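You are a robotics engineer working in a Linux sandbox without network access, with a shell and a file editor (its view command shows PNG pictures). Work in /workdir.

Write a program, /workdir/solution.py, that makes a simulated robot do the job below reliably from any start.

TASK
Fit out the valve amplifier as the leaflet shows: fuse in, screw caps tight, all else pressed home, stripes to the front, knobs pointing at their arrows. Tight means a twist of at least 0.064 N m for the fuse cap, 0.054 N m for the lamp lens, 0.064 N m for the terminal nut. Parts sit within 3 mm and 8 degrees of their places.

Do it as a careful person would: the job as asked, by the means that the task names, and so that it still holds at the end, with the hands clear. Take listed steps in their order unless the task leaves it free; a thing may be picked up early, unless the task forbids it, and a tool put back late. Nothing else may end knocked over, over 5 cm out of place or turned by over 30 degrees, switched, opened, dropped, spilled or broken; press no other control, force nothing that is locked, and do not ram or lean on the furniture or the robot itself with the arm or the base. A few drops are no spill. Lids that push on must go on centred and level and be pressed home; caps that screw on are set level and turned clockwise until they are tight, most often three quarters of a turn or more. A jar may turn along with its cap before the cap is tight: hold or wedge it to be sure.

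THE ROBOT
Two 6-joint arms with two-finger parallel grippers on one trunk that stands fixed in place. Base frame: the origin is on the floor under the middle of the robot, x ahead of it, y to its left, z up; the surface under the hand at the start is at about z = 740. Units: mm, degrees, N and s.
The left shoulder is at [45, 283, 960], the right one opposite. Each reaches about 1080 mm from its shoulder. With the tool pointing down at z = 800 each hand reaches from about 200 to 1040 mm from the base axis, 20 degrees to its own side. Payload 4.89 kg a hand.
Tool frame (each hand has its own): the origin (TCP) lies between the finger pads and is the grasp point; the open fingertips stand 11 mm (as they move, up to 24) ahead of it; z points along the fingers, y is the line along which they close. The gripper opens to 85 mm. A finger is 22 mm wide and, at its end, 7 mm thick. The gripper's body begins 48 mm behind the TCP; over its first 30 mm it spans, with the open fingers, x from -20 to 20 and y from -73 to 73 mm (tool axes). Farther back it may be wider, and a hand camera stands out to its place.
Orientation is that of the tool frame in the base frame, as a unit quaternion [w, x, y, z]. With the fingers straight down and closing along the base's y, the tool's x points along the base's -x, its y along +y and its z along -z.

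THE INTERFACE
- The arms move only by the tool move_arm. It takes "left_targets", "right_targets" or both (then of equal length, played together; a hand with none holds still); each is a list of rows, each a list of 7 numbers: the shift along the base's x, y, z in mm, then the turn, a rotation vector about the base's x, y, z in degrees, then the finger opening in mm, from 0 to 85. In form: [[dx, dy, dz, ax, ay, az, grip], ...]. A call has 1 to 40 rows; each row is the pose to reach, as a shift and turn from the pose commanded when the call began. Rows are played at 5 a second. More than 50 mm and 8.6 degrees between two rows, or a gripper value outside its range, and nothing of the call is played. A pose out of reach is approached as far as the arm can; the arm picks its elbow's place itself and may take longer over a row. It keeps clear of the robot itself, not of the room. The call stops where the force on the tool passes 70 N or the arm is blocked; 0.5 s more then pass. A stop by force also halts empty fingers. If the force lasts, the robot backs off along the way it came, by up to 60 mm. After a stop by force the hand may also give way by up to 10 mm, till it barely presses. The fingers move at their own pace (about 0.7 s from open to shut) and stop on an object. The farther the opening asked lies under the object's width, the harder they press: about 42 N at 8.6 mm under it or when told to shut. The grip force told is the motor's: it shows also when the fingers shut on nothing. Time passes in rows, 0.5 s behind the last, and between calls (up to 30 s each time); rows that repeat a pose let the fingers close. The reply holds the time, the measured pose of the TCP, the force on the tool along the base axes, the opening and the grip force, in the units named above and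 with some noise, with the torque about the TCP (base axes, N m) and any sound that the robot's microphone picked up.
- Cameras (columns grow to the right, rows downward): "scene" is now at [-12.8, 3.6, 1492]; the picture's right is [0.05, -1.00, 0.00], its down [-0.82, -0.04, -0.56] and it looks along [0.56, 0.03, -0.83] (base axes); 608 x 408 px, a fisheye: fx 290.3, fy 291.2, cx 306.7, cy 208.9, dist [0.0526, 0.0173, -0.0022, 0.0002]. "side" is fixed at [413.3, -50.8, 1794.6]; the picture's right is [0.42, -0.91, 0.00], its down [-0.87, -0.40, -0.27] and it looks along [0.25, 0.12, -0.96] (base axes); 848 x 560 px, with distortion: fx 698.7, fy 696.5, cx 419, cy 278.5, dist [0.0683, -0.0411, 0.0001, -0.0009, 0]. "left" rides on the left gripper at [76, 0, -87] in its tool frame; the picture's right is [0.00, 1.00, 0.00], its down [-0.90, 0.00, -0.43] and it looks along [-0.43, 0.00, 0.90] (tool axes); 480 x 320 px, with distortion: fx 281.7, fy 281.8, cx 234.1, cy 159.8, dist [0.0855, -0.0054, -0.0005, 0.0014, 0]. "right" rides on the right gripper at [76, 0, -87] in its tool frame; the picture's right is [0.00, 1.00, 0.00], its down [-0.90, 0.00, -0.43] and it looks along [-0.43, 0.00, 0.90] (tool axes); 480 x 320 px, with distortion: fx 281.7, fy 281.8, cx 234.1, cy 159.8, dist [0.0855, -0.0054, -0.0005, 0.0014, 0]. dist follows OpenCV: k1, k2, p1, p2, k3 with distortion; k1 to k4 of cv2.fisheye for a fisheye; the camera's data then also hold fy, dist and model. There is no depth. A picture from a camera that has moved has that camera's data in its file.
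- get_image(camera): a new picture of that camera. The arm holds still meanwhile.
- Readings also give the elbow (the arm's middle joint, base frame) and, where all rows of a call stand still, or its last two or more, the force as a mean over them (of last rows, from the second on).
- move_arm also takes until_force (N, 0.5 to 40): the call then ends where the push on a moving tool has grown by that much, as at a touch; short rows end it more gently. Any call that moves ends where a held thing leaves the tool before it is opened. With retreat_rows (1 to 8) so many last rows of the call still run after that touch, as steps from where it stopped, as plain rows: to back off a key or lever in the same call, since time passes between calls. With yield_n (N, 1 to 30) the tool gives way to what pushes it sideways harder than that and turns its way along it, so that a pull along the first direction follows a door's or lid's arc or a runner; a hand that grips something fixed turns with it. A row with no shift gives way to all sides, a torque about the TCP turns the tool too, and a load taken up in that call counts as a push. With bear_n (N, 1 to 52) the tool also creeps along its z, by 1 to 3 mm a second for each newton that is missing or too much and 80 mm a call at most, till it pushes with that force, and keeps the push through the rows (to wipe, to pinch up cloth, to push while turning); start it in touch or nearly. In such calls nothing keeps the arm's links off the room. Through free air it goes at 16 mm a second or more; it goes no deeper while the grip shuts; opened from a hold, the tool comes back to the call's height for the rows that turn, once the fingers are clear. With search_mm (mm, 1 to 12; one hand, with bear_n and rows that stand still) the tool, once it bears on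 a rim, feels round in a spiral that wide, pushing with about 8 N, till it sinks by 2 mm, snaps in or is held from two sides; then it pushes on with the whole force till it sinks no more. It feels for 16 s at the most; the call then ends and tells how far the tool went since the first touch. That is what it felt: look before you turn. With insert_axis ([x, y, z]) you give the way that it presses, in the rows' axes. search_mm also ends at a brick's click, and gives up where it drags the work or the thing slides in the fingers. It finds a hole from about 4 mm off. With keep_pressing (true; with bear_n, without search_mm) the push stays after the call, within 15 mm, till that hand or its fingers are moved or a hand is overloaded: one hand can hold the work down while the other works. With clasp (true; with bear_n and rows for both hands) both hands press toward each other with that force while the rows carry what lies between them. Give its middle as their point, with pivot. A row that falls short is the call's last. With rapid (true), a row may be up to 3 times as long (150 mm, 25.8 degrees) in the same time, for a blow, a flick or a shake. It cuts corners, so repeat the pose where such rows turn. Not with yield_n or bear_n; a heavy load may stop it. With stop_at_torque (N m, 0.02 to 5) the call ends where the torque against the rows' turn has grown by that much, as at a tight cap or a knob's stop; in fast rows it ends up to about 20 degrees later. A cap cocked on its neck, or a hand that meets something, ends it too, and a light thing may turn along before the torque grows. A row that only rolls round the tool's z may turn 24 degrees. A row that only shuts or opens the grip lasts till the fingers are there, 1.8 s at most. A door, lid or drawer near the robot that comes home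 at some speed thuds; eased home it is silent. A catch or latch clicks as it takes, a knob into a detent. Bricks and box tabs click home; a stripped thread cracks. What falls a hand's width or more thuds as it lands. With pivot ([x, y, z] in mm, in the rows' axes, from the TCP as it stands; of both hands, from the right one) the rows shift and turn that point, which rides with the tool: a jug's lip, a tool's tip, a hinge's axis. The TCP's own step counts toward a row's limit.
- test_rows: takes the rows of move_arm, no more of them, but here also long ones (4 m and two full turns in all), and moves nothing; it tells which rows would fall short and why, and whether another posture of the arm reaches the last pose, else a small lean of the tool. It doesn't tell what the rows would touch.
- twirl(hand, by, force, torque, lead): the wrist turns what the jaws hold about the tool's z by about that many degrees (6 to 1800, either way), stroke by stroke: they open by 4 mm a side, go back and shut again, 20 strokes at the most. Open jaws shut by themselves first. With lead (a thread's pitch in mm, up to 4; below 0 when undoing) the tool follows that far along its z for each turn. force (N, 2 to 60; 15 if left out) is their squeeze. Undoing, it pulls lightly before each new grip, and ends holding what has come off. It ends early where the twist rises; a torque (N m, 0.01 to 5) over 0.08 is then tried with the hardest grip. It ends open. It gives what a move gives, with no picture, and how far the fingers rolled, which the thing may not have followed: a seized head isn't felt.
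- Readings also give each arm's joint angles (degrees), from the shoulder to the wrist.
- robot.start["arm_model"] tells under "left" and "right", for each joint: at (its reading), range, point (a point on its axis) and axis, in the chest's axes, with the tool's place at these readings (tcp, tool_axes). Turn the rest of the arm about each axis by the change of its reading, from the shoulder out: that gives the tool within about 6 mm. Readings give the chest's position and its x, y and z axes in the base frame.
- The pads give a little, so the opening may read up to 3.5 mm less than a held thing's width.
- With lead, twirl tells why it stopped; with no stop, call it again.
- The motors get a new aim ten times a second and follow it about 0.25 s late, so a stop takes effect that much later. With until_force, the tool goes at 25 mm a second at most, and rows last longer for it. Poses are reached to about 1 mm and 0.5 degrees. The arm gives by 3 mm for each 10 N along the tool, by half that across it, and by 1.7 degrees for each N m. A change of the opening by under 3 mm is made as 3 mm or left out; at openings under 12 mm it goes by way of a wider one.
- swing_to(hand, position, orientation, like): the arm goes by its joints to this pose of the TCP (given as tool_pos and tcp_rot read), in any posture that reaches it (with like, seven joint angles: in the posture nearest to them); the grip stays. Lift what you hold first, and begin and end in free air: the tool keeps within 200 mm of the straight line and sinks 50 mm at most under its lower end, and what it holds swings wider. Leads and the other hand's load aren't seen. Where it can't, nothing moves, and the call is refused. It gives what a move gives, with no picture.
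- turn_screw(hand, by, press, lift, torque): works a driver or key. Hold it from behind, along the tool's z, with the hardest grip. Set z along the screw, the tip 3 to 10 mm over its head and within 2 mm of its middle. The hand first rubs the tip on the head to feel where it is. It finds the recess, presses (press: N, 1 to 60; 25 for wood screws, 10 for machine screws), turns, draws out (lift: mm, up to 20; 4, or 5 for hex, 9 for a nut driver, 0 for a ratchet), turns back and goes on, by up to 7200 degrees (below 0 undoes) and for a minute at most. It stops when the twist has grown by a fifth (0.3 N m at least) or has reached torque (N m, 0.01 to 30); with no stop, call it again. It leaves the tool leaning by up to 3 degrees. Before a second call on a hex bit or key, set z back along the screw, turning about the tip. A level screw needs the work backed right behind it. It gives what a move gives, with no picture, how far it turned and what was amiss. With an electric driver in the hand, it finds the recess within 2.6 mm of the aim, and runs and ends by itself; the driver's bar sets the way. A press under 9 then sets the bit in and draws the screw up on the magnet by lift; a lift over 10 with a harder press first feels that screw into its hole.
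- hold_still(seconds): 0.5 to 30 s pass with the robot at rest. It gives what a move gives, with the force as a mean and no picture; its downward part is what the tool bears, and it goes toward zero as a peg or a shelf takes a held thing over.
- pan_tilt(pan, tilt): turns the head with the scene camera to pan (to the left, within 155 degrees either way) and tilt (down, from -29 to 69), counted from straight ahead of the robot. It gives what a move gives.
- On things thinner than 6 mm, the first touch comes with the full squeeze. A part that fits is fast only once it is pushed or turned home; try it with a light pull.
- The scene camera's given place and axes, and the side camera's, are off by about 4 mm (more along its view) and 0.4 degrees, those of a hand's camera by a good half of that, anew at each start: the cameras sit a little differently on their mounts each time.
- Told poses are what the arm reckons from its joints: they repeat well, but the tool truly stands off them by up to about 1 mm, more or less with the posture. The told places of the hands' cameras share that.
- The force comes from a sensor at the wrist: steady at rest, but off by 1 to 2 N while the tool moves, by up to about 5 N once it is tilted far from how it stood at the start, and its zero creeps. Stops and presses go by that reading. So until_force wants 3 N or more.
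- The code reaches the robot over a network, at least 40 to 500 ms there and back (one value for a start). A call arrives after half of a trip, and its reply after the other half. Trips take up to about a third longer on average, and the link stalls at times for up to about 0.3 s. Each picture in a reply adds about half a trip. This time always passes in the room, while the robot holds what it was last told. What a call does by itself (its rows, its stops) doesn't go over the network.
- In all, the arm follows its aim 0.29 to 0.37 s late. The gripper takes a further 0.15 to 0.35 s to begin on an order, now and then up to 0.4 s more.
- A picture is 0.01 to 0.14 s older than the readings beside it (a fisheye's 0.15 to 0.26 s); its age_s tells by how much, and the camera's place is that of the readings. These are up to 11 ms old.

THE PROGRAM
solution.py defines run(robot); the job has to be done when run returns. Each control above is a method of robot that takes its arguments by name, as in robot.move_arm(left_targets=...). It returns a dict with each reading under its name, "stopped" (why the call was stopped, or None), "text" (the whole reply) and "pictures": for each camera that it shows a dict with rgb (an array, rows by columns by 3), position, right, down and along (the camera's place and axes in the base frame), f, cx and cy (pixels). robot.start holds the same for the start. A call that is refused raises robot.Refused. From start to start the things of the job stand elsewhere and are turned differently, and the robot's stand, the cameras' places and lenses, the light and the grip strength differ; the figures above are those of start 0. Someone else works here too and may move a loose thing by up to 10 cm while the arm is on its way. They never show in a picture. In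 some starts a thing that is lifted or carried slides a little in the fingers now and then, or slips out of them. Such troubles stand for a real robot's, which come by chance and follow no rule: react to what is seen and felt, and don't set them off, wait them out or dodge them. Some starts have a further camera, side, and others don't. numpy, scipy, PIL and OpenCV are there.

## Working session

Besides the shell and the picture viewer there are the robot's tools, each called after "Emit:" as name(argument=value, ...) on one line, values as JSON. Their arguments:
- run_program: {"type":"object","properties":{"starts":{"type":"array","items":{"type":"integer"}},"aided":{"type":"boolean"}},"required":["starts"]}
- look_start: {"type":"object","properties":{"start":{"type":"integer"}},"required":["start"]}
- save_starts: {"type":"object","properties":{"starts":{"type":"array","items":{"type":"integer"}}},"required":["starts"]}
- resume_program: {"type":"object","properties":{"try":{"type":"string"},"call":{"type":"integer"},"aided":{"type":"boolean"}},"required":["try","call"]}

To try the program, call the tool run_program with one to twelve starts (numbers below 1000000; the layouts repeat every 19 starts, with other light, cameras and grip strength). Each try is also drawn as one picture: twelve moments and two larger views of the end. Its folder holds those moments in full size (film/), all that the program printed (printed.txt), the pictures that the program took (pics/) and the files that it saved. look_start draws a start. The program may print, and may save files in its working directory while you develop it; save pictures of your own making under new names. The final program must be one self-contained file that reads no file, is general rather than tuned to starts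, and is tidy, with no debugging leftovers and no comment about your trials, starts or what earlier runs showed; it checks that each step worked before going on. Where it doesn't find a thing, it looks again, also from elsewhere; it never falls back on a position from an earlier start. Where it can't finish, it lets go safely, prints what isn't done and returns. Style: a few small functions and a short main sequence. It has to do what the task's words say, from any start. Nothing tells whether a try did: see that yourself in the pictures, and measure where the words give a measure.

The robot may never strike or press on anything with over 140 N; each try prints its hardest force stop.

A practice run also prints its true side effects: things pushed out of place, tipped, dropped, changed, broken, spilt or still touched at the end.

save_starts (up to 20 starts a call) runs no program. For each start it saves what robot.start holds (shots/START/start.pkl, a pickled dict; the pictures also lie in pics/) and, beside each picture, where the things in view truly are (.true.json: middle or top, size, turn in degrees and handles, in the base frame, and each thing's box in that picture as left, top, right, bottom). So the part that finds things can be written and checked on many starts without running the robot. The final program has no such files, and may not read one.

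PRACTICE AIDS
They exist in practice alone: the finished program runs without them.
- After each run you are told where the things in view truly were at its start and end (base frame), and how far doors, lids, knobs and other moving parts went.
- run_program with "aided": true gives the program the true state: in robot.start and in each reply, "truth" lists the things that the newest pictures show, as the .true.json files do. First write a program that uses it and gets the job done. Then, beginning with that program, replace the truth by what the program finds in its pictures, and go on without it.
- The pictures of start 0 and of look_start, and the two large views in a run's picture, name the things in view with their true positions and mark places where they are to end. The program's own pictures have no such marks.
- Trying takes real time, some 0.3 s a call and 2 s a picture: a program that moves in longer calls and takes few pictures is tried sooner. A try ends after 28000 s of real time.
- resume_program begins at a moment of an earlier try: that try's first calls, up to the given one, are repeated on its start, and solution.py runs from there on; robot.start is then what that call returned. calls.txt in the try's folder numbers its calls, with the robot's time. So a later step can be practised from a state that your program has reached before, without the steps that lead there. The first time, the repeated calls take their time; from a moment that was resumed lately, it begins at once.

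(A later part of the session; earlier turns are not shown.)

```bash
cd /workdir/dev; cat a_core.py b_solid.py
```

```text
"""Fit out the valve amplifier, part by part, in the order of its leaflet.

Lengths are in mm, angles in degrees. A pose is a 4 x 4 matrix in the base frame.
A stance is [x, y, z, heading, lean] of a tool: the heading is the way its camera
faces, and the lean swings the fingers from straight down toward the heading.
"""
from collections import Counter
from contextlib import suppress
from dataclasses import dataclass, replace
from functools import cache
from itertools import product

import cv2
import numpy as np
from scipy.ndimage import distance_transform_edt, gaussian_filter, maximum_filter
from scipy.optimize import least_squares
from scipy.signal import fftconvolve
from scipy.spatial import Delaunay, cKDTree
from scipy.spatial.transform import Rotation

TABLE = 740.0
UP = np.array([0.0, 0.0, 1.0])


class Trouble(Exception):
    """A step went amiss and has to be looked at anew."""


# ---------------------------------------------------------------- geometry

def unit(v):
    return v / (np.linalg.norm(v, axis=-1, keepdims=True) + 1e-12)


def wrap(angle, period=360.0):
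    return (angle + period / 2) % period - period / 2


def bearing(v):
    return np.degrees(np.arctan2(v[..., 1], v[..., 0]))


def spoke(angle):
    a = np.radians(angle)
    return np.stack([np.cos(a), np.sin(a), 0 * a], -1)


def pose(place=(0, 0, 0), turn=(0, 0, 0)):
    """The pose with this origin and this rotation vector."""
    m = np.eye(4)
    m[:3, :3] = Rotation.from_rotvec(np.array(turn, float), degrees=True).as_matrix()
    m[:3, 3] = place
    return m


def upright(place, yaw=0.0):
    return pose(place, (0, 0, yaw))


def inverse(m):
    return np.linalg.inv(m)


def carry(m, points):
    return np.asarray(points, float) @ np.swapaxes(m[..., :3, :3], -1, -2) + (
        m[..., None, :3, 3] if m.ndim > 2 else m[:3, 3])


def turn_between(a, b):
    """The rotation vector that takes the axes of pose a to those of pose b."""
    return Rotation.from_matrix(b[..., :3, :3] @ a[:3, :3].T).as_rotvec(degrees=True)


def tool_pose(stance):
    stance = np.asarray(stance, float)
    ahead, lean = spoke(stance[..., 3]), np.radians(stance[..., 4:])
    m = np.zeros(stance.shape[:-1] + (4, 4))
    m[..., :3, 0] = -ahead * np.cos(lean) - UP * np.sin(lean)
    m[..., :3, 1] = spoke(stance[..., 3] + 90)
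    m[..., :3, 2] = ahead * np.sin(lean) - UP * np.cos(lean)
    m[..., :3, 3] = stance[..., :3]
    m[..., 3, 3] = 1
    return m


def stance_of(tool):
    lean = np.degrees(np.arctan2(-tool[2, 0], -tool[2, 2]))
    return np.array([*tool[:3, 3], wrap(bearing(tool[:3, 1]) - 90), lean])


def between(start, end, step, turn):
    """Evenly spaced stances that follow start and finish with end."""
    way = np.asarray(end, float) - start
    count = max(1, int(np.ceil(max(np.linalg.norm(way[:3]) / step, np.linalg.norm(way[3:]) / turn))))
    return start + np.arange(1, count + 1)[:, None] / count * way


# ---------------------------------------------------------------- solids and outlines

@dataclass
class Solid:
    """A box, or a cylinder round its z, given by its middle's pose and half its sizes."""
    at: np.ndarray
    half: np.ndarray
    round: bool = False

    def moved(self, by):
        return Solid(by @ self.at, self.half, self.round)

    def distance(self, points):
        q = np.abs((points - self.at[:3, 3]) @ self.at[:3, :3])
        if self.round:
            q = np.stack([np.hypot(q[..., 0], q[..., 1]), q[..., 2]], -1) - self.half[1:]
        else:
            q = q - self.half
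        return np.linalg.norm(np.maximum(q, 0), axis=-1) + np.minimum(q.max(-1), 0)

    def corners(self, margin=0.0):
        if self.round:
            local = np.vstack([spoke(np.arange(0, 360, 20)) + UP * z for z in (-1, 1)])
        else:
            local = np.array(list(product((-1, 0, 1), repeat=3)))
        return carry(self.at, local * (self.half + margin))

    def balls(self):
        """Spheres that about fill the solid, as rows of centre and radius."""
        radius = min(self.half.min(), 14)
        inner = np.array(list(product(*(np.linspace(radius - h, h - radius, int(np.ceil((h - radius) / (0.8 * radius))) + 1)
                                        for h in self.half))))
        if self.round:
            inner[:, :2] *= np.minimum(1, (self.half[0] - radius) / np.hypot(inner[:, :1] + 1e-9, inner[:, 1:2]))
        return np.c_[carry(self.at, inner), np.full(len(inner), radius)]


def box(low, high):
    return Solid(pose(np.add(low, high) / 2), np.abs(np.subtract(high, low)) / 2)


def drum(radius, bottom, top, x=0.0, y=0.0):
    return Solid(pose((x, y, (bottom + top) / 2)), np.array([radius, radius, (top - bottom) / 2]), True)


def clearance(solids, points, radii=0.0, enough=40.0):
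    """How far each sphere stays from the nearest solid, counted up to enough."""
    room = np.full(points.shape[:-1], float(enough))
    flat = points.reshape(-1, 3)
    bounds = box(flat.min(0), flat.max(0))
    for solid in solids:
        if bounds.distance(solid.at[:3, 3]) < np.linalg.norm(solid.half) + np.max(radii) + enough:
            room = np.minimum(room, solid.distance(points) - radii)
    return room


def arc(centre, radius, angles, shade=0):
    """Outline rows: point, direction, and whether the right side is brighter (1) or darker (-1)."""
    angles = np.asarray(angles, float)
    return np.c_[centre + radius * spoke(angles), spoke(angles + 90), np.full(len(angles), shade)]


def line(start, end, count, shade=0):
    way = np.subtract(end, start)
    share = (np.arange(count)[:, None] + 0.5) / count
    return np.c_[start + share * way, np.tile([*unit(way), shade], (count, 1))]


def polygon(corners, spacing, shade=0):
    ends = zip(corners, np.roll(corners, -1, 0))
    return np.vstack([line(a, b, int(np.linalg.norm(b - a) / spacing) + 1, shade) for a, b in ends])


def rectangle(x, y, z):
    return np.array([(x, -y, z), (x, y, z), (-x, y, z), (-x, -y, z)], float)


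def lathe_outline(profile, eye):
    """The rims and flanks that show from eye of a round thing, given as (radius, height) from below."""
    corners = np.array([(0, profile[0][1]), *profile, (0, profile[-1][1])], float)
    normals = unit(np.diff(corners, axis=0)[:, ::-1] * [1, -1])
    angles, toward, away = np.arange(5.0, 360, 10), bearing(eye), max(np.hypot(*eye[:2]), 1e-6)
    offsets = normals[:, 1] * eye[2] - (normals * corners[:-1]).sum(1)
    faces = normals[:, :1] * away * np.cos(np.radians(angles - toward)) + offsets[:, None] > 0
    rows = []
    for i, (radius, height) in enumerate(profile):
        sharp = normals[i] @ normals[i + 1] < 0.6
        rows.append(arc(UP * height, radius, angles[faces[i] | faces[i + 1] if sharp else faces[i] ^ faces[i + 1]]))
    for low, high, normal, offset in zip(corners[1:], corners[2:], normals[1:], offsets[1:]):
        count = int(min((high[1] - low[1]) * np.hypot(*unit(eye)[:2]) / 1.6, 18))
        if count and abs(offset) < normal[0] * away:
            for side in np.array([-1, 1]) * np.degrees(np.arccos(-offset / normal[0] / away)):
                rows.append(line(*(r * spoke(toward + side) + UP * z for r, z in (low, high)), count))
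    return np.vstack(rows)


# ---------------------------------------------------------------- seeing

MOUNT = pose((75.6, 0, -86.8), (0, -25.43, 0)) @ pose(turn=(0, 0, 90))
SHIFTS, TURNS = np.eye(6)[:3], np.eye(6)[3:]
SLIDING = np.array([SHIFTS[0], SHIFTS[1], TURNS[2]])


def fingertip(gap):
    """How far the fingertips stand ahead of the TCP."""
    return np.sqrt(57.5 ** 2 - (gap / 2 - 5.7) ** 2) - 33.3


def finger_solids(gap):
    tip = fingertip(gap)
    pieces = [(11, 0, 7.5, 0, 15), (11, 0, 14, 6, 42), (14, 0, 33, 40, 60), (19, -gap / 2, 66 - 0.4 * gap, 58, 85)]
    return [box((-x, side * (gap / 2 + inner), tip - back), (x, side * (gap / 2 + outer), tip - front))
            for side in (-1, 1) for x, inner, outer, front, back in pieces]


class View:
    """A hand camera's picture, freed of lens distortion, and where it was taken from."""

    def __init__(self, picture, arm):
        self.arm, self.gap = arm, arm.gap
        axes = np.array([picture["right"], picture["down"], picture["along"]]).T
        self.tool = pose(arm.tool[:3, 3], Rotation.from_matrix(axes @ MOUNT[:3, :3].T).as_rotvec(degrees=True))
        self.lens = np.array([[picture["f"], 0, picture["cx"]], [0, picture["fy"], picture["cy"]], [0, 0, 1]])
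        height, width = picture["rgb"].shape[:2]
        u, v = cv2.initUndistortRectifyMap(self.lens, np.array(picture["dist"], float), None, self.lens,
                                           (width, height), cv2.CV_32FC1)
        rgb = picture["rgb"].astype(np.float32)
        self.rgb = cv2.GaussianBlur(cv2.remap(rgb, u, v, cv2.INTER_CUBIC, borderMode=cv2.BORDER_REPLICATE), (0, 0), 0.5)
        self.grain = 1.0 + 2 * np.median(np.linalg.norm(np.diff(self.rgb, axis=1), axis=-1))
        self.frame = (u > 2) & (u < width - 3) & (v > 2) & (v < height - 3)
        self.frame &= ~self.cover([s.moved(self.tool) for s in finger_solids(self.gap)], 1.5)

    @property
    def camera(self):
        return self.tool @ self.arm.mount

    @property
    def eye(self):
        return self.camera[:3, 3]

    def project(self, points, mount=None):
        camera = self.camera if mount is None else self.tool @ mount
        local = (points - camera[:3, 3]) @ camera[:3, :3]
        return local[..., :2] / np.maximum(local[..., 2:], 3) * self.lens.diagonal()[:2] + self.lens[:2, 2]

    def sample(self, uv):
        """Colours at pixel places, which come as rows by columns by 2."""
        return cv2.remap(self.rgb, uv.astype(np.float32), None, cv2.INTER_CUBIC, borderMode=cv2.BORDER_REPLICATE)

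    def cover(self, solids, margin=0.0):
        """The pixels that these solids fill."""
        mask = np.zeros(self.rgb.shape[:2], np.uint8)
        for solid in solids:
            hull = cv2.convexHull(self.project(solid.corners(margin)).round().astype(np.int32))
            cv2.fillConvexPoly(mask, hull, 1)
        return mask > 0

    def shows(self, points, hidden=None):
        u, v = np.moveaxis(self.project(points).round().astype(int), -1, 0)
        height, width = self.frame.shape
        clear = self.frame if hidden is None else self.frame & ~hidden
        return (u >= 0) & (u < width) & (v >= 0) & (v < height) & clear[v % height, u % width]

    def in_front(self, solids, point):
        """The pixels filled by those solids that may hide something at point."""
        ray = point + np.linspace(0, 1, 40)[:, None] ** 2 * (self.eye - point)
        return self.cover([s for s in solids if np.argmin(s.distance(ray)) > 0], 1.5)


class Trace:
    """How much of an edge a view shows beside each point of an outline."""
    STEP = 0.5

    def __init__(self, view, rows, place, reach, hidden):
        points = carry(place, rows[:, :3])
        shown = view.shows(points, hidden)
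        self.view, self.local, self.points = view, rows[shown, :3], points[shown]
        if not len(self.points):
            return
        self.uv = view.project(self.points)
        along = unit(view.project(self.points + 0.1 * rows[shown, 3:6] @ place[:3, :3].T) - self.uv)
        self.normal = along[:, ::-1] * [-1, 1]
        count = int(reach * view.lens[0, 0] / np.linalg.norm(view.eye - self.points.mean(0)) / self.STEP) + 4
        self.offsets = np.arange(-count, count + 1) * self.STEP
        across = np.arange(-count - 1, count + 2)[None, :, None] * self.STEP * self.normal[:, None]
        colour = sum(view.sample((self.uv + side * along)[:, None] + across) for side in (-1, 0, 1)) / 3
        change = colour[:, 2:] - colour[:, :-2]
        shade = rows[shown, 6:]
        self.change = np.linalg.norm(change, axis=-1) * (shade * change.sum(-1) >= 0)
        self.strength = self.change / (self.change + 2 * view.grain)

    def nearest(self, within):
        """Offset and strength of the best edge within so many pixels of each point."""
        left, mid, right = self.change[:, :-2], self.change[:, 1:-1], self.change[:, 2:]
        offset = self.offsets[1:-1] + self.STEP * (left - right) / np.minimum(2 * (left - 2 * mid + right), -1e-6)
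        strength = self.strength[:, 1:-1] * (mid >= left) * (mid > right)
        merit = strength * np.exp(-0.5 * (offset / within) ** 2)
        best = np.arange(len(mid)), merit.argmax(1)
        return np.where(merit[best] > 0.02, offset[best], 0), np.where(merit[best] > 0.02, strength[best], 0)

    def rates(self, place, moves):
        """Pixels by which each point crosses its edge for one unit of each move of the thing."""
        moved = [carry(nudged(place, 0.1 * move), self.local) for move in moves]
        return np.stack([((self.view.project(m) - self.uv) * self.normal).sum(1) * 10 for m in moved], 1)


def nudged(place, twist):
    """The pose after a shift and a turn about its own origin, both in base axes."""
    m = pose(turn=twist[3:]) @ place
    m[:3, 3] = place[:3, 3] + twist[:3]
    return m


def trace(views, outline, place, reach, hidden):
    traces = [Trace(v, outline(carry(inverse(place), v.eye)), place, reach, h) for v, h in zip(views, hidden)]
    return [t for t in traces if len(t.points) >= 6]


def fit(views, outline, place, moves, reach, solids=(), covers=()):
    """Slide an outline onto the edges in the views, by up to reach units of each move.

    Solids may hide it and covers do. Returns the pose, the mean edge strength along the
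    outline (0 to 1) and the number of points seen.
    """
    sample = outline(np.array([0, 100.0, 200]))[:, :3]
    hidden = [v.in_front(solids, carry(place, sample.mean(0))) | v.cover(covers, 1) for v in views]
    lever = np.linalg.norm(sample, axis=1).max()
    unit_size = np.linalg.norm(moves[:, :3], axis=1) + np.radians(np.linalg.norm(moves[:, 3:], axis=1)) * lever
    tries = np.random.default_rng(0).uniform(-1, 1, (60 * 3 ** min(len(moves), 4), len(moves)))
    for span in [s for s in (reach, reach / 3) if s > 1] + [0, 0, 0]:
        traces = trace(views, outline, place, 1.3 * span * np.linalg.norm(unit_size), hidden)
        if not traces:
            return place, 0.0, 0
        step = search_step(traces, place, moves, tries * span) if span else polish_step(traces, place, moves)
        place = nudged(place, step @ moves)
    found = [t.nearest(1.0) for t in trace(views, outline, place, 0, hidden)] or [([], [])]
    offset, strength = np.concatenate(found, 1)
    return place, np.sum(strength * np.exp(-(offset / 0.9) ** 2)) / max(len(offset), 1), len(offset)


def search_step(traces, place, moves, steps):
    total = -0.01 * sum(len(t.points) for t in traces) * (steps ** 2).sum(1) / (steps ** 2).max()
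    for t in traces:
        index = (t.rates(place, moves) @ steps.T - t.offsets[0]) / t.STEP + 0.5
        ridge = t.strength - 0.7 * cv2.blur(t.strength, (13, 1))
        total += np.take_along_axis(ridge, index.astype(int).clip(0, len(t.offsets) - 1), 1).sum(0)
    return steps[total.argmax()]


def polish_step(traces, place, moves):
    rates = np.vstack([t.rates(place, moves) for t in traces])
    offset, strength = np.concatenate([t.nearest(1.2) for t in traces], 1)
    step = np.zeros(len(moves))
    for _ in range(4):
        weighted = rates.T * strength ** 2 / (1 + ((offset - rates @ step) / 0.5) ** 2)
        step = np.linalg.solve(weighted @ rates + 0.03 * np.eye(len(moves)), weighted @ offset)
    return step


def level_grid(low, high, z, pitch):
    x, y = np.meshgrid(np.arange(low[0], high[0], pitch), np.arange(low[1], high[1], pitch), indexing="ij")
    return np.stack([x, y, np.full_like(x, z)], -1)


def edge_field(views, grid, solids=()):
    """The edges that the views show in a level grid, as complex numbers: their strength, and twice their angle."""
    total, weights = np.zeros(grid.shape[:2], np.complex64), np.full(grid.shape[:2], 0.02, np.float32)
    for view in views:
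        shown = np.argwhere(view.shows(grid[::10, ::10])) * 10
        if not len(shown):
            continue
        window = tuple(slice(max(a - 10, 0), b + 10) for a, b in zip(shown.min(0), shown.max(0)))
        uv = view.project(grid[window]).astype(np.float32)
        colour = cv2.GaussianBlur(view.sample(uv), (0, 0), 0.7)
        x, y = cv2.Sobel(colour, -1, 0, 1) / 4, cv2.Sobel(colour, -1, 1, 0) / 4
        xx, xy, yy = (cv2.transform(a * b, np.ones((1, 3))) for a, b in ((x, x), (x, y), (y, y)))
        clear = cv2.erode((view.frame & ~view.cover(solids, 2)).astype(np.float32), np.ones((5, 5)))
        weight = cv2.remap(clear, uv, None, cv2.INTER_LINEAR) * unit(view.eye - grid[window])[..., 2] ** 4
        total[window] += weight * (xx - yy + 2j * xy) / (xx + yy + (1.5 * view.grain) ** 2)
        weights[window] += weight
    return gaussian_filter(total / weights, 0.6)


def sightings(edges, grid, rows, yaws, count, allowed=True):
    """The poses in the grid at which a flat outline best matches an edge field, with their scores."""
    pitch = grid[1, 0, 0] - grid[0, 0, 0]
    size = int(np.linalg.norm(rows[:, :2], axis=1).max() / pitch) + 1
    scores = []
    for yaw in yaws:
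        cells = size - np.round(carry(upright(0, yaw), rows[:, :3])[:, :2] / pitch).astype(int)
        kernel = np.zeros((2 * size + 1,) * 2, np.complex64)
        np.add.at(kernel, tuple(cells.T), -np.exp(-2j * np.radians(bearing(rows[:, 3:5]) + yaw)) / len(rows))
        scores.append(fftconvolve(edges, kernel, "same").real * allowed)
    best, which = np.max(scores, 0), np.argmax(scores, 0)
    peaks = np.argwhere((best == maximum_filter(best, size)) & (best > 0.05))
    peaks = sorted(map(tuple, peaks), key=lambda cell: -best[cell])[:count]
    return [(upright(grid[cell], yaws[which[cell]]), best[cell]) for cell in peaks]


def stereo_points(view, neighbours):
    """The points of textured surfaces on which two views from either side agree with this one."""
    def texture(v):
        colour = cv2.pyrDown(np.log(v.rgb.clip(0) + 30))
        return (colour - cv2.blur(colour, (5, 1))) * cv2.erode(v.frame.astype(np.uint8), np.ones((3, 11)))[::2, ::2, None]

    def mean(image):
        return cv2.blur(cv2.transform(image, np.ones((1, 3))), (5, 5))

    half = np.diag([0.5, 0.5, 1.0])
    own, rays, depths = texture(view), inverse(half @ view.lens), 1 / np.linspace(1 / 800, 1 / 160, 130)
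    energy, match = mean(own ** 2), np.ones((len(depths), *own.shape[:2]), np.float32)
    for other in neighbours:
        theirs, step = texture(other), inverse(other.camera) @ view.camera
        for layer, depth in zip(match, depths):
            plane = half @ other.lens @ (step[:3, :3] + np.outer(step[:3, 3], UP) / depth) @ rays
            seen = cv2.warpPerspective(theirs, plane, own.shape[1::-1], flags=cv2.WARP_INVERSE_MAP | cv2.INTER_LINEAR)
            np.minimum(layer, 2 * mean(own * seen) / (energy + mean(seen ** 2) + 1e-4), out=layer)
    best = match.argmax(0)
    rival = np.where(np.abs(np.arange(len(depths))[:, None, None] - best) > 5, match, -1).max(0)
    v, u = np.nonzero((match.max(0) > np.maximum(0.7, rival + 0.08)) & (np.abs(own).max(-1) > 0.015))
    return carry(view.camera, np.c_[u, v, np.ones(len(u))] @ rays.T * depths[best[v, u], None])


def scan(rows):
    """The points above the table that show in rows of views taken side by side, without strays."""
    points = np.vstack([stereo_points(b, (a, c)) for row in rows for a, b, c in zip(row, row[1:], row[2:])])
    points = points[points[:, 2] > TABLE + 13]
    return points[cKDTree(points).query(points, [30])[0][:, 0] < 18]
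```

```bash
cd /workdir/dev; cat c_things.py d_arm.py
```

```text
# ---------------------------------------------------------------- the chassis and the rack

PLATE_MOVES = SLIDING * [[1], [1], [0.4]]
BENCH = (300, -650), (1100, 650)
DECK = 50.0
SHELF = 20.0
CIRCLE = np.arange(7.5, 360, 15)
RINGS = [(-88, -3, 20), (88, -3, 20), (0, 58, 19), (-48, 58, 15), (48, 58, 15)]
DECK_RINGS = np.vstack([arc((x, y, DECK), r, CIRCLE, shade) for x, y, outer in RINGS
                        for r, shade in ((outer, 1), (11.7, -1))])
DECK_MARKS = np.vstack([DECK_RINGS, polygon(rectangle(149.5, 89.5, DECK), 12, -1)])
CHASSIS = [box((-150, -90, 0), (150, 90, DECK)), drum(9, DECK, 72, -128, -62), drum(9, DECK, 61, -87, -62),
           *(drum(4, DECK, 65, x, -62) for x in (-42, 0, 42)), *(drum(5, DECK, 68, x, -62) for x in (87, 128)),
           *(drum(13, DECK, 57, x, -3) for x in (-29, 29)),
           *(box((side * 82, 47, DECK), (side * 146, 74, 106)) for side in (-1, 1)),
           *(box((side * 89, 33, DECK), (side * 139, 88, 100)) for side in (-1, 1))]
RACK = box((-135, -62.5, 0), (135, 62.5, SHELF))
RACK_HOLES = [(-35, 34, SHELF), (35, 34, SHELF)]
RACK_MARKS = np.vstack([polygon(rectangle(135, 62.5, SHELF), 6), *(arc(hole, 8, np.arange(0, 360, 8)) for hole in RACK_HOLES)])


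def find_plate(views, marks, solids=()):
    """The pose of a thing on the table whose level top carries these marks, or None."""
    grid = level_grid(*BENCH, TABLE + marks[0, 2], 2.5)
    for place, score in sightings(edge_field(views, grid, solids), grid, marks, np.arange(0, 360, 2), 1):
        if score > 0.4:
            return fit(views, lambda eye: marks, nudged(place, -marks[0, 2] * SHIFTS[2]), PLATE_MOVES, 6, solids)[0]


def calibrate(views, chassis):
    """Find how the camera sits on its hand from views of the deck from all round; returns the chassis's pose."""
    arm, free = views[0].arm, np.vstack([SLIDING, SHIFTS[2]]) * [[1], [1], [0.3], [1]]
    for reach in (9, 2, 0):
        seen = [fit([view], lambda eye: DECK_MARKS, chassis, free, reach) for view in views]
        traces = [Trace(view, DECK_RINGS, place, 0, None) for view, (place, quality, _) in zip(views, seen) if quality > 0.4]
        edges = [(t, *t.nearest(1.2)) for t in traces if len(t.points) > 20]
        if len(edges) < 4:
            raise Trouble("the deck did not show well enough to set up a camera")

        def guess(x, start=upright([*chassis[:2, 3], TABLE], bearing(chassis[:3, 0]))):
            return MOUNT @ pose(x[:3], x[3:6]), nudged(start, np.r_[x[6:9], 0, 0, x[9]])

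        def misfit(x):
            mount, place = guess(x)
            off = np.concatenate([(((t.view.project(carry(place, t.local), mount) - t.uv) * t.normal).sum(1) - offset)
                                  * strength for t, offset, strength in edges])
            return np.r_[off / np.sqrt(1 + np.abs(off) / 0.3), x[:3] / 5, x[3:6] / 0.6, x[8] / 2]

        arm.mount, chassis = guess(least_squares(misfit, np.zeros(10)).x)
    return chassis


# ---------------------------------------------------------------- the arms

SPAN, ROLL = 812.0, 165.0
PARKED = (280, 640, 1080, 20, 0)
PALM = [box((-20, -40, -85), (20, 40, -48)), drum(38, -113, -85), box((62, -22, -118), (97, 22, -81)),
        box((-55, -17, -129), (-30, 17, -78))]
WRIST_BALLS = [(50, 0, -120, 22), (0, 0, -145, 42), (0, 0, -195, 45), (0, 0, -242, 60)]
TRUNK = [box((-200, -480, 0), (130, 480, 1050)), box((-200, -130, 0), (130, 130, 1600))]


@cache
def hand_balls(gap):
    return np.vstack([solid.balls() for solid in PALM + finger_solids(gap)] + [WRIST_BALLS])


def raised(stance, by):
    return stance + np.multiply.outer(by, [0, 0, 1, 0, 0])


def backed(stance, by):
    """The stance drawn back along its own fingers."""
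    way = tool_pose(stance)[..., :3, 2] * np.asarray(by)[..., None]
    return stance - np.concatenate([way, 0 * way[..., :2]], -1)


class Arm:
    """One arm: its readings, its reach and its plain moves."""

    def __init__(self, robot, side):
        self.robot, self.side = robot, side
        self.sign = 1 if side == "left" else -1
        self.shoulder = np.array(robot.start["chest position"]) + (60, 420 * self.sign, 0)
        self.mount, self.grip, self.snapped = MOUNT, 85.0, False
        self.load = self.hold = self.origin = None
        self.read(robot.start)

    def read(self, reply):
        w, x, y, z = reply[self.side + "_tcp_rot"]
        self.tool = pose(reply[self.side + "_tool_pos"], Rotation.from_quat([x, y, z, w]).as_rotvec(degrees=True))
        self.gap = reply[self.side + "_finger_gap"]
        self.snapped |= "snap" in str(reply.get("heard"))
        return reply

    def mirrored(self, stance):
        """This arm's match of a stance of the left arm."""
        return np.array(stance, float) * [1, self.sign, 1, self.sign, 1]

    def links(self, tool):
        """Where the wrist's joints lie for tool poses, how far the arm spans and how far the hand rolls."""
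        z = tool[..., :3, 2]
        wrist = tool[..., :3, 3] - 242 * z
        out = wrist - self.shoulder
        aside = np.degrees(np.arcsin(np.minimum(134 / np.hypot(out[..., 0], out[..., 1]), 1)))
        plane = bearing(out) + self.sign * aside
        across = spoke(plane + 90)
        stem = unit(np.cross(z, across))
        joints = np.stack([wrist - 100 * stem + self.sign * share * across for share in (0, 67, 134)], -2)
        roll = np.degrees(np.arctan2((tool[..., :3, 1] * stem).sum(-1), -(tool[..., :3, 0] * stem).sum(-1)))
        return joints, np.linalg.norm(joints[..., -1, :] - self.shoulder, axis=-1), roll, plane

    def reaches(self, stance):
        _, span, roll, _ = self.links(tool_pose(stance))
        return (span < SPAN) & (span > 250) & (np.abs(roll) < ROLL)

    def strain(self, stance):
        """A cost that grows as the arm nears its limits."""
        _, span, roll, _ = self.links(tool_pose(stance))
        return (span - 770).clip(0) / 10 + (np.abs(roll) - 110).clip(0) / 15

    def within_reach(self, stance):
        """The stance, drawn toward the shoulder as far as needed."""
        nearer = stance + np.outer(np.arange(0, 300, 5), [*unit(self.shoulder[:2] - stance[:2]), 0, 0, 0])
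        return nearer[self.reaches(nearer).argmax()]

    def unwound(self, stance):
        """The same stance, with its heading counted the way that the wrist really turns."""
        *_, roll, plane = self.links(tool_pose(stance))
        return np.r_[stance[:3], plane - roll + wrap(stance[3] - plane + roll), stance[4]]

    @property
    def stance(self):
        return self.unwound(stance_of(self.tool))

    def stance_for(self, place):
        """The stance that puts the held part at this pose."""
        return stance_of(place @ inverse(self.hold))

    def play(self, stances, **options):
        """Play stances as the rows of one call; returns why it was stopped, if it was."""
        tools = tool_pose(stances)
        shifts = np.round(tools[:, :3, 3] - self.tool[:3, 3])
        rows = np.c_[shifts, turn_between(self.tool, tools), np.full(len(tools), self.grip)]
        stopped = self.read(self.robot.move_arm(**{self.side + "_targets": rows.tolist()}, **options))["stopped"]
        if self.load:
            self.load.place = self.tool @ self.hold
            if self.gap < self.load.kind.radius:
                name, self.load = self.load.kind.name, None
                raise Trouble(f"the {name} left the fingers")
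        return stopped

    def glide(self, goal, step=35.0):
        """Go straight through free air."""
        for allowed in (1.2, 4):
            path = between(self.stance, self.unwound(goal), step, 8)
            for first in range(0, len(path), 20):
                if stopped := self.play(path[first:first + 20]):
                    raise Trouble(f"the {self.side} arm was {stopped}")
            if np.linalg.norm(self.tool[:3, 3] - goal[:3]) < allowed:
                return
        raise Trouble(f"the {self.side} arm fell short")

    def feel(self, goal, force, step=2.0):
        """Creep straight to the goal; tells whether a touch ended the move before."""
        path = between(self.stance, self.unwound(goal), step, 3)
        return any(self.play(path[first:first + 40], until_force=force) for first in range(0, len(path), 40))

    def sink(self, level, force, step=2.0):
        """Creep straight down to below the level, till a touch; returns how far above the level that was."""
        self.feel(raised(self.stance, level - self.stance[2] - 4 - force / 2), force, step)
        return self.stance[2] - level

    def search(self, spread):
        """Feel round in a spiral while bearing down; tells whether the held part found its way in."""
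        return "sank" in (self.play([self.stance] * 2, bear_n=9, search_mm=spread, insert_axis=[0, 0, -1]) or "")

    def rise(self, by):
        self.glide(raised(self.stance, by), 15)

    def set_grip(self, grip):
        self.grip = float(np.clip(grip, 0, 85))
        self.play([self.stance] * 2)

    def look(self):
        return View(self.robot.get_image(camera=self.side)["pictures"][self.side], self)
```

```bash
cd /workdir/dev; cat e_parts.py f_bench.py
```

```text
# ---------------------------------------------------------------- the parts

@dataclass(eq=False)
class Kind:
    """A sort of part. Its own frame stands in the middle of its bottom, with x toward its mark."""
    name: str
    profile: list       # (radius, height) from below
    tint: tuple         # logarithms of red over green and of blue over green; None for glass
    holds: tuple        # heights at which the fingertips may take it, best first
    pins: float = 0     # how far its pins stand out below
    mark: tuple = ()    # the ends of its stripe or pointer, as (radius, height)
    period: float = 0   # the turn after which it fits its seat again; 0 if any turn will do
    lead: float = 0     # the pitch of its thread
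    flats: float = 0    # the angle between its flats, if it has any

    @property
    def radius(self):
        return max(r for r, _ in self.profile)

    @property
    def height(self):
        return self.profile[-1][1]


GREY = (0.03, -0.06)
FUSE = Kind("fuse", [(3.1, 0), (3.1, 32)], None, (22,))
FUSE_CAP = Kind("fuse cap", [(9.1, 0), (9.1, 25.5)], GREY, (10,), lead=1.5)
LENS = Kind("lamp lens", [(8.8, 0), (8.8, 10), (7.3, 14.5), (4, 17.5)], (0.49, -1.35), (3,), lead=1.25)
BLACK_NUT = Kind("black nut", [(7.6, 0), (7.6, 16)], GREY, (4,), lead=1.0)
RED_NUT = Kind("red nut", [(7.6, 0), (7.6, 16)], (0.8, -0.07), (4,), lead=1.0)
KNOB = Kind("knob", [(11, 0), (11, 16)], GREY, (4,), mark=((4, 16.5), (10, 16.5)), period=360, flats=30)
CAPACITOR = Kind("capacitor", [(13.4, 0), (13.4, 54)], (-0.33, 0.38), (25, 36), 11, ((13.5, 4), (13.5, 40)), 360)
CAN = Kind("screening can", [(15, 0), (15, 56), (13.3, 58)], GREY, (30, 40))
DRIVER = Kind("driver valve", [(10.3, 0), (10.3, 10), (9.9, 10), (9.9, 40), (7, 47), (3, 50)], None, (22,), 10, period=90)
RECTIFIER = Kind("rectifier", [(16.7, 0), (16.7, 21), (16, 21), (16, 72), (12, 81), (5, 86)], None, (45, 56), 14,
                 ((17, 3), (17, 17)), 360)
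OUTPUT = Kind("output valve", [(16.7, 0), (16.7, 26), (15.5, 26), (21.3, 65), (20, 76), (13, 92), (11, 103), (4, 108)],
              None, (52,), 14, ((17, 3), (17, 21)), 360)
RACK_STOCK = [(FUSE, -105, 34, 4), (DRIVER, -105, -34, SHELF), (DRIVER, -35, -34, SHELF), (RECTIFIER, 35, -34, SHELF),
              (OUTPUT, 105, -34, SHELF), (OUTPUT, 105, 34, SHELF)]


@dataclass(eq=False)
class Seat:
    """Where a part belongs on the chassis, as the leaflet shows it."""
    kind: Kind
    at: tuple           # of the part's bottom, when it is home
    entry: float        # how far above home it first meets the seat
    slack: float        # how near to home it comes under a light push once it has entered
    turns: float = 0    # of its thread
    facing: float = -90

    @property
    def snaps(self):
        return not self.turns and self.kind is not FUSE

    def place(self, chassis, like=None):
        """The pose of the part at home; of all that will do, the one that is turned most like the given pose."""
        home, period = chassis @ upright(self.at, self.facing), self.kind.period
        turn = 0 if like is None else wrap(bearing(like[:3, 0]) - bearing(home[:3, 0]))
        return home @ upright(0, period * round(turn / period) if period else turn)


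SEATS = [Seat(FUSE, (-128, -62, 52), 20, 9), Seat(FUSE_CAP, (-128, -62, 62), 22, 5, 1.8), Seat(LENS, (-87, -62, 54), 7, 4.7, 2),
         Seat(BLACK_NUT, (128, -62, 54), 14, 8, 6), Seat(RED_NUT, (87, -62, 54), 14, 8, 6),
         *(Seat(KNOB, (x, -62, 52), 12, 7, facing=90) for x in (-42, 0, 42)),
         *(Seat(CAPACITOR, (x, 58, DECK), 11, 8) for x in (-48, 48)),
         *(Seat(DRIVER, (x, -3, DECK), 10, 7.5) for x in (-29, 29)),
         *(Seat(CAN, (x, -3, DECK), 50, 4.2) for x in (-29, 29)),
         Seat(RECTIFIER, (0, 58, DECK), 14, 9), *(Seat(OUTPUT, (x, -3, DECK), 14, 9) for x in (-88, 88))]


def lying_pose(kind, middle, toward):
    """The pose of a part that lies with its middle there and its top toward that bearing."""
    return upright(middle, toward) @ pose((-kind.height / 2, 0, 0), (0, 90, 0))


@dataclass(eq=False)
class Part:
    kind: Kind
    place: np.ndarray
    keyed: bool = False     # whether its turn about its own axis is known
    score: float = 0.0      # how well it stood out in the survey
    quality: float = 0.0    # how well its outline showed when it was last fitted

    @property
    def lies(self):
        return abs(self.place[2, 2]) < 0.7

    @property
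    def middle(self):
        return carry(self.place, UP * self.kind.height / 2)

    @property
    def top(self):
        return self.middle[2] + (self.kind.radius if self.lies else self.kind.height / 2)

    @property
    def lift(self):
        """How far it has to be lifted to be clear of what it rests on or in."""
        return 14 + (0 if self.lies else 16 if self.kind is FUSE else self.kind.pins)

    def solids(self):
        kind = self.kind
        drums = [drum(kind.radius, 0, kind.height)] + [drum(0.5 * kind.radius, -kind.pins, 0)] * (kind.pins > 0)
        return [d.moved(self.place) for d in drums]

    def flipped(self):
        return self.place @ pose(UP * self.kind.height, (180, 0, 0))

    def best_of(self, views):
        return sorted((v for v in views if v.shows(self.middle)), key=lambda v: np.linalg.norm(v.eye - self.middle))[:6]

    def matches(self, other):
        return self.kind is other.kind and np.linalg.norm(self.middle - other.middle) < 15

    def refit(self, views, reach, solids=()):
        """Correct the pose by the views; returns the number of outline points that were in sight."""
        def outline(eye):
            rows = lathe_outline(self.kind.profile, eye)
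            return rows[carry(self.place, rows[:, :3])[:, 2] > floor]

        floor = TABLE + SHELF if self.kind is FUSE and abs(self.middle[2] - TABLE - SHELF) < 2 else 0
        moves = SLIDING * [[1], [1], [80 / self.kind.height]] if self.lies else SLIDING[:2]
        self.place, self.quality, seen = fit(views, outline, self.place, moves, reach, solids)
        return seen

    def has_tint(self, views, solids=()):
        kind = self.kind
        if kind.tint is None:
            return True
        inside = carry(self.place, [0.3 * kind.radius * spoke(a) + UP * kind.height * z
                                    for a in (0, 120, 240) for z in np.linspace(0.2, 0.8, 5)])
        seen = np.vstack([v.sample(v.project(inside)[None])[0][v.shows(inside, v.in_front(solids, self.middle))] for v in views])
        if not len(seen):
            return False
        red, green, blue = np.log(np.median(seen, 0) + 8)
        misses = np.outer(np.linspace(1, 2, 11), kind.tint) - (red - green, blue - green)
        return np.linalg.norm(misses, axis=1).min() < 0.16 + 0.3 * np.hypot(*kind.tint)

    def mark_in(self, view, solids=()):
        """How plainly the view shows the stripe or pointer, and by how much it stands off the part's x."""
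        radius, height = np.linspace(*self.kind.mark, 8).T[..., None, None]
        angles = np.arange(-180.0, 180)
        lanes = [carry(self.place, radius * spoke(angles) + side * spoke(angles + 90) + UP * height) for side in (-3, 0, 3)]
        left, mid, right = (np.log(view.sample(view.project(lane)).min(-1).clip(0) + 12) for lane in lanes)
        outward = UP if np.ptp(height) == 0 else spoke(angles)
        facing = (unit(view.eye - lanes[1]) * (outward @ self.place[:3, :3].T)).sum(-1)
        shown = view.shows(lanes[1], view.in_front(solids, lanes[1].mean((0, 1)))) & (facing > 0.2)
        score = ((mid - np.maximum(left, right)) * shown).sum(0) / np.maximum(shown.sum(0), 4)
        offsets = wrap(angles - angles[score.argmax()])
        weights = (score - 0.4 * score.max()).clip(1e-9) * (np.abs(offsets) < 30)
        return score.max(), angles[score.argmax()] + np.average(offsets, weights=weights)

    def end_shade(self, views, solids=()):
        """How bright the bottom's face looks against its surroundings, as a logarithm; None if unseen."""
        face = carry(self.place, [r * self.kind.radius * spoke(a) for r in (0.2, 0.45) for a in range(0, 360, 45)])
        around = self.middle + 1.2 * self.kind.height * spoke(np.arange(0, 360, 10))
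        shades = [np.log(np.median(v.sample(v.project(face)[None])) / np.median(v.sample(v.project(around)[None])) + 0.05)
                  for v in views if unit(v.eye - face[0]) @ self.place[:3, 2] < -0.3
                  and v.shows(face, v.in_front(solids, face[0])).mean() > 0.8]
        return np.mean(shades) if shades else None


def flat_outline(kind, lies):
    """The level above its floor at which a part shows best from above, and its outline there."""
    if not lies:
        radius, level = max(((r, z) for r, z in kind.profile if r > 0.85 * kind.radius), key=lambda corner: corner[1])
        return level, arc(0, radius, np.arange(0, 360, 7.5))
    half, radius = kind.height / 2, kind.radius
    flanks = [line((-half, y * radius, 0), (half, y * radius, 0), 16) for y in (-1, -1, -0.7, -0.35, 0, 0.35, 0.7, 1, 1)]
    ends = [line((x * half, -radius, 0), (x * half, radius, 0), 9) for x in (-1.3, -1.15, -1, -1, 1, 1, 1.15, 1.3)]
    return radius, np.vstack(flanks + ends)


def spot_parts(views, kinds, floor, spread, allowed, solids):
    """Whatever may be one of these kinds of part, standing or lying at the level floor where allowed."""
    grid, fields, parts = level_grid(*spread, floor, 1.3), {}, []
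    allowed = allowed(grid)
    for kind, lies in product(kinds, (False, True)):
        level, rows = flat_outline(kind, lies)
        step = round(level / 4) * 4
        if step not in fields:
            fields[step] = edge_field(views, grid + UP * step, solids)
        yaws = np.arange(0, 180, 300 / kind.height) if lies else [0]
        for place, score in sightings(fields[step], grid, rows, yaws, 16, allowed):
            part = Part(kind, lying_pose(kind, place[:3, 3] + UP * level, bearing(place[:3, 0])) if lies else place, score=score)
            near = part.best_of(views)
            if score > 0.25 and len(near) > 1 and part.has_tint(near, solids) and part.refit(near, 4, solids) > 20:
                parts.append(part)
    return parts


# ---------------------------------------------------------------- the bench

SURVEY_ROWS = [[(440, y, 1010, 0, 0) for y in (437, 312, 187, 62)],
               [(630, y, 1010, 0, 0) for y in (62, 187, 312, 437)],
               [(850, 350, 1010, -90, 0), (830, 110, 1010, -100, 0), (850, 150, 1010, 80, 0)]]
SCAN_ROW = [(610, y, 1110, 0, 25) for y in range(50, 800, 100)]
CRUISE = 940.0
DECK_LOOKS = [(130, -25, 0), (90, 0, 0), (0, 0, 50), (0, 20, -50), (-90, 0, 0), (-130, -25, 0)]


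class Clutter:
    """Whatever else stands on the bench, as columns under the points that a scan found."""
    PITCH, LOW, SHAPE = 7.0, np.array([200, -950, TABLE]), np.array([150, 272, 60])

    def __init__(self, points):
        cells = self.cells(points)
        self.tops = np.full(self.SHAPE[:2], -1)
        np.maximum.at(self.tops, tuple(cells[:2]), cells[2])
        self.tops[[0, -1]] = self.tops[:, [0, -1]] = -1
        self.tops[0, 0] = 0
        self.room = distance_transform_edt(np.arange(self.SHAPE[2]) > self.tops[..., None], self.PITCH).astype(np.float32)

    def cells(self, points):
        return tuple(np.moveaxis(((points - self.LOW) / self.PITCH).round().astype(int).clip(0, self.SHAPE - 1), -1, 0))

    def distance(self, points):
        return self.room[self.cells(points)]


class Bench:
    """What is known of the things on the bench, and how the hands get about among them."""

    def __init__(self, robot):
        self.arms = [Arm(robot, "left"), Arm(robot, "right")]
        self.active = None
        self.chassis = self.rack = self.area = None
        self.cloud = np.zeros((0, 3))
        self.clutter = Clutter(self.cloud)
        self.loose = []         # the parts that wait
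        self.fitted = []        # the seats that are done
        self.first_views, self.first_parts = [], []
        self.doubts = []        # sightings that did not bear a closer look

    def fixtures(self):
        known = [(self.chassis, CHASSIS), (self.rack, [RACK])]
        return [solid.moved(place) for place, solids in known if place is not None for solid in solids]

    def solids(self, without=None):
        parts = self.loose + [Part(seat.kind, seat.place(self.chassis)) for seat in self.fitted]
        return self.fixtures() + [solid for part in parts if part is not without for solid in part.solids()]

    def room(self, arm, stances, gap, solids, load=(), enough=12.0):
        """How far the hand, its wrist and its load stay from everything, for each stance; below 0 if out of reach."""
        room = np.where(arm.reaches(stances), enough, -99.0)
        if room.max(initial=0) > 0:
            tools, balls = tool_pose(stances[room > 0]), np.vstack([hand_balls(round(gap)), *load])
            points = np.concatenate([carry(tools, balls[:, :3]), arm.links(tools)[0]], 1)
            radii = np.r_[balls[:, 3], 60, 60, 65]
            free = np.minimum(points[..., 2] - TABLE, self.clutter.distance(points)) - radii
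            room[room > 0] = np.minimum(free, clearance(solids + TRUNK, points, radii, enough)).min(1)
        return room

    def route(self, arm, goal):
        """The corners of the lowest free way to the goal."""
        start, goal, solids = arm.stance, arm.unwound(goal), self.solids()
        load = [solid.moved(inverse(arm.tool) @ pose(-sag * UP)).balls()
                for solid in (arm.load.solids() if arm.load else ()) for sag in (0, 8)]

        def room(a, b):
            return self.room(arm, between(a, b, 10, 5), arm.gap, solids, load).min()

        need = [np.clip(room(end, end) - 3, -50, 1) for end in (start, goal)]
        lowest = min(start[2], goal[2])
        if (lowest > CRUISE or np.linalg.norm((goal - start)[:2]) < 60) and room(start, goal) > 9:
            return [goal]
        for by_hub, height in product((False, True), np.arange(lowest if load else max(lowest, CRUISE), 1130, 15)):
            up, over = (arm.within_reach(raised(end, max(height - end[2], 0))) for end in (start, goal))
            hub = np.r_[520, 150 * arm.sign, 1050, (up[3] + over[3]) / 2, 0]
            cruise = [up, hub, over] if by_hub else [up, over]
            if all(room(a, b) > 9 for a, b in zip(cruise, cruise[1:])) and room(start, up) > need[0] and room(over, goal) > need[1]:
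                return cruise + [goal]
        raise Trouble(f"no free way for the {arm.side} arm")

    def travel(self, arm, goal, grip=None):
        """Take the arm to the goal, with the other one out of its way."""
        if self.active not in (None, arm):
            self.park(self.active)
        self.active = arm
        if grip is not None and grip < arm.grip:
            arm.set_grip(grip)
        for corner in self.route(arm, goal):
            if np.abs(corner - arm.stance).max() > 1.5:
                arm.glide(corner)
        if grip is not None and grip > arm.grip:
            arm.set_grip(grip)

    def park(self, arm):
        self.active = arm
        self.travel(arm, arm.mirrored(PARKED))
        self.active = None

    def look_from(self, arm, stance):
        self.travel(arm, arm.within_reach(stance), 85)
        return arm.look()

    def look_at(self, point, toward, distance, without=None):
        """A picture of the point, from as near to that direction and distance as a hand can get."""
        solids, options = self.solids(without), []
        heading, lean, away = np.array(list(product(range(-180, 180, 15), range(-30, 31, 15), distance + np.arange(0, 160, 50)))).T
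        stances = np.c_[np.zeros((len(away), 3)), heading, lean]
        cameras = tool_pose(stances) @ MOUNT
        back = -cameras[:, :3, :3] @ unit(np.array([0, -0.08, 1]))
        stances[:, :3] = point + back * away[:, None] - cameras[:, :3, 3]
        sight = point + back[:, None] * np.arange(15, distance, 6)[:, None]
        hidden = (np.minimum(clearance(solids, sight), self.clutter.distance(sight)).min(1) / -8 + 1).clip(0, 2)
        cost = np.degrees(np.arccos((back @ unit(toward)).clip(-1, 1))) + 0.15 * away + 0.1 * np.abs(lean) + 30 * hidden
        for arm in self.arms:
            room = self.room(arm, stances, 85, self.solids(), enough=15)
            total = cost + arm.strain(stances) + 12 * (arm is not self.active) + 1000 * (room < 14)
            options.append((total.min(), arm, stances[total.argmin()]))
        total, arm, stance = min(options, key=lambda option: option[0])
        if total > 1000:
            raise Trouble("no hand gets a look there")
        return self.look_from(arm, stance)

    def survey(self):
        """Look over the whole bench, and find the chassis, the rack and the parts that are still to go in."""
        first = self.area is None
        rows = SURVEY_ROWS + [SCAN_ROW] * first
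        for arm in self.arms:
            self.park(arm)
        halves = [[[self.look_from(arm, arm.mirrored(s)) for s in row] for row in rows] for arm in self.arms]
        rows = [sorted(left + right, key=lambda view: view.eye[1]) for left, right in zip(*halves)]
        views = rows[0] + rows[1] + rows[2]
        chassis = find_plate(views, DECK_MARKS)
        rack = None if chassis is None else find_plate(views, RACK_MARKS, [s.moved(chassis) for s in CHASSIS])
        if rack is None:
            raise Trouble("the chassis or the rack is not to be seen")
        self.chassis = chassis
        self.put_rack(rack)
        if first:
            self.loose = [Part(kind, rack @ upright(at, 180), keyed=True) for kind, *at in RACK_STOCK]
            self.sift(scan([rows[0], rows[1], rows[3]]))
            for arm in reversed(self.arms):
                self.set_up_camera(arm)
            self.sift(scan([rows[0], rows[1], rows[3]]))
            self.put_rack(fit(views, lambda eye: RACK_MARKS, rack, PLATE_MOVES, 4, self.fixtures()[:-1])[0])
        self.take_stock(views)
        self.sift(self.cloud)
        if first:
            corners = [solid.corners() for solid in self.solids()]
            self.area = Delaunay(np.vstack(corners)[:, :2])
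            self.first_views, self.first_parts = views, [replace(part) for part in self.loose]

    def put_rack(self, rack):
        """Take note of the rack's pose. What stands in it goes along, and the other loose parts are forgotten."""
        self.loose = [replace(part, place=rack @ inverse(self.rack) @ part.place) for part in self.loose
                      if not part.lies and RACK.moved(self.rack).distance(part.place[:3, 3]) < 2
                      and sum(map(part.matches, self.doubts)) < 2]
        self.rack = rack

    def sift(self, cloud):
        """Strike the points of known things from a scan, which leaves the clutter."""
        if len(cloud):
            self.cloud = cloud[clearance(self.solids(), cloud * [1, 1, 0] + UP * (TABLE + 10)) > 14]
        self.clutter = Clutter(self.cloud)

    def set_up_camera(self, arm):
        middle, views = self.chassis[:3, 3], []
        for turn, lean, aside in DECK_LOOKS:
            heading = bearing(middle - arm.shoulder) + turn * arm.sign
            place = middle + aside * self.chassis[:3, 0] - (3 * lean + 20) * spoke(heading)
            stances = np.array([arm.within_reach(np.r_[place[:2], z, heading, lean]) for z in range(930, 1050, 20)])
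            views.append(self.look_from(arm, stances[(self.room(arm, stances, 85, self.solids()) > 11).argmax()]))
        self.chassis = calibrate(views, self.chassis)

    def take_stock(self, views):
        """Find the parts that are still missing: on the table, or else on the rack or the chassis."""
        wanted = Counter(seat.kind for seat in SEATS if seat not in self.fitted) - Counter(part.kind for part in self.loose)
        slabs = self.fixtures()[0], self.fixtures()[-1]
        floors = [(TABLE, BENCH, lambda grid: clearance(slabs, grid + UP) > 5)]
        for slab in slabs[::-1][:2 if self.first_views else 1]:
            corners = slab.corners()
            floors.append((corners[:, 2].max(), (corners.min(0), corners.max(0)), lambda grid, s=slab: s.distance(grid) < 1))
        for floor, spread, allowed in floors:
            solids = self.solids()
            found = spot_parts(views, list(+wanted), floor, spread, allowed, [s for s in solids if s.corners()[:, 2].max() > floor + 3])
            for merit, part in sorted(((self.merit(part, views), part) for part in found), key=lambda pair: -pair[0]):
                free = clearance(self.solids(), part.middle[None])[0] > 0.6 * part.kind.radius
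                if wanted[part.kind] > 0 and free and merit > 0.06:
                    wanted[part.kind] -= 1
                    self.loose.append(part)

    def merit(self, part, views):
        """How far a sighting is to be trusted."""
        top = np.r_[part.middle[:2], part.top]
        sights = [top + np.outer(np.arange(35, 400, 5), unit(view.eye - top)) for view in part.best_of(views)]
        screened = np.mean([self.clutter.distance(sight).min() < 4 for sight in sights])
        side, chassis_side = carry(inverse(self.rack), [part.middle, self.chassis[:3, 3]])[:, 1]
        beyond_rack = side * np.sign(chassis_side) < -100
        unusual = part.lies != (part.kind in (CAN, CAPACITOR)) and part.kind is not FUSE_CAP
        doubts = sum(map(part.matches, self.doubts))
        merit = part.quality * part.score * 0.5 ** (beyond_rack + unusual + 1.5 * doubts) * (1 - screened)
        if merit > 0.06 and self.is_stranger(part):
            merit *= 0.4 * (part.kind.tint is not None)
        return merit

    def is_stranger(self, part):
        """Whether the sighting is of something that was there from the first, and was not one of the parts."""
        if not self.first_views or any(map(part.matches, self.first_parts)):
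            return False
        then = replace(part)
        then.refit(part.best_of(self.first_views), 2)
        return then.quality > 0.7 * part.quality
```

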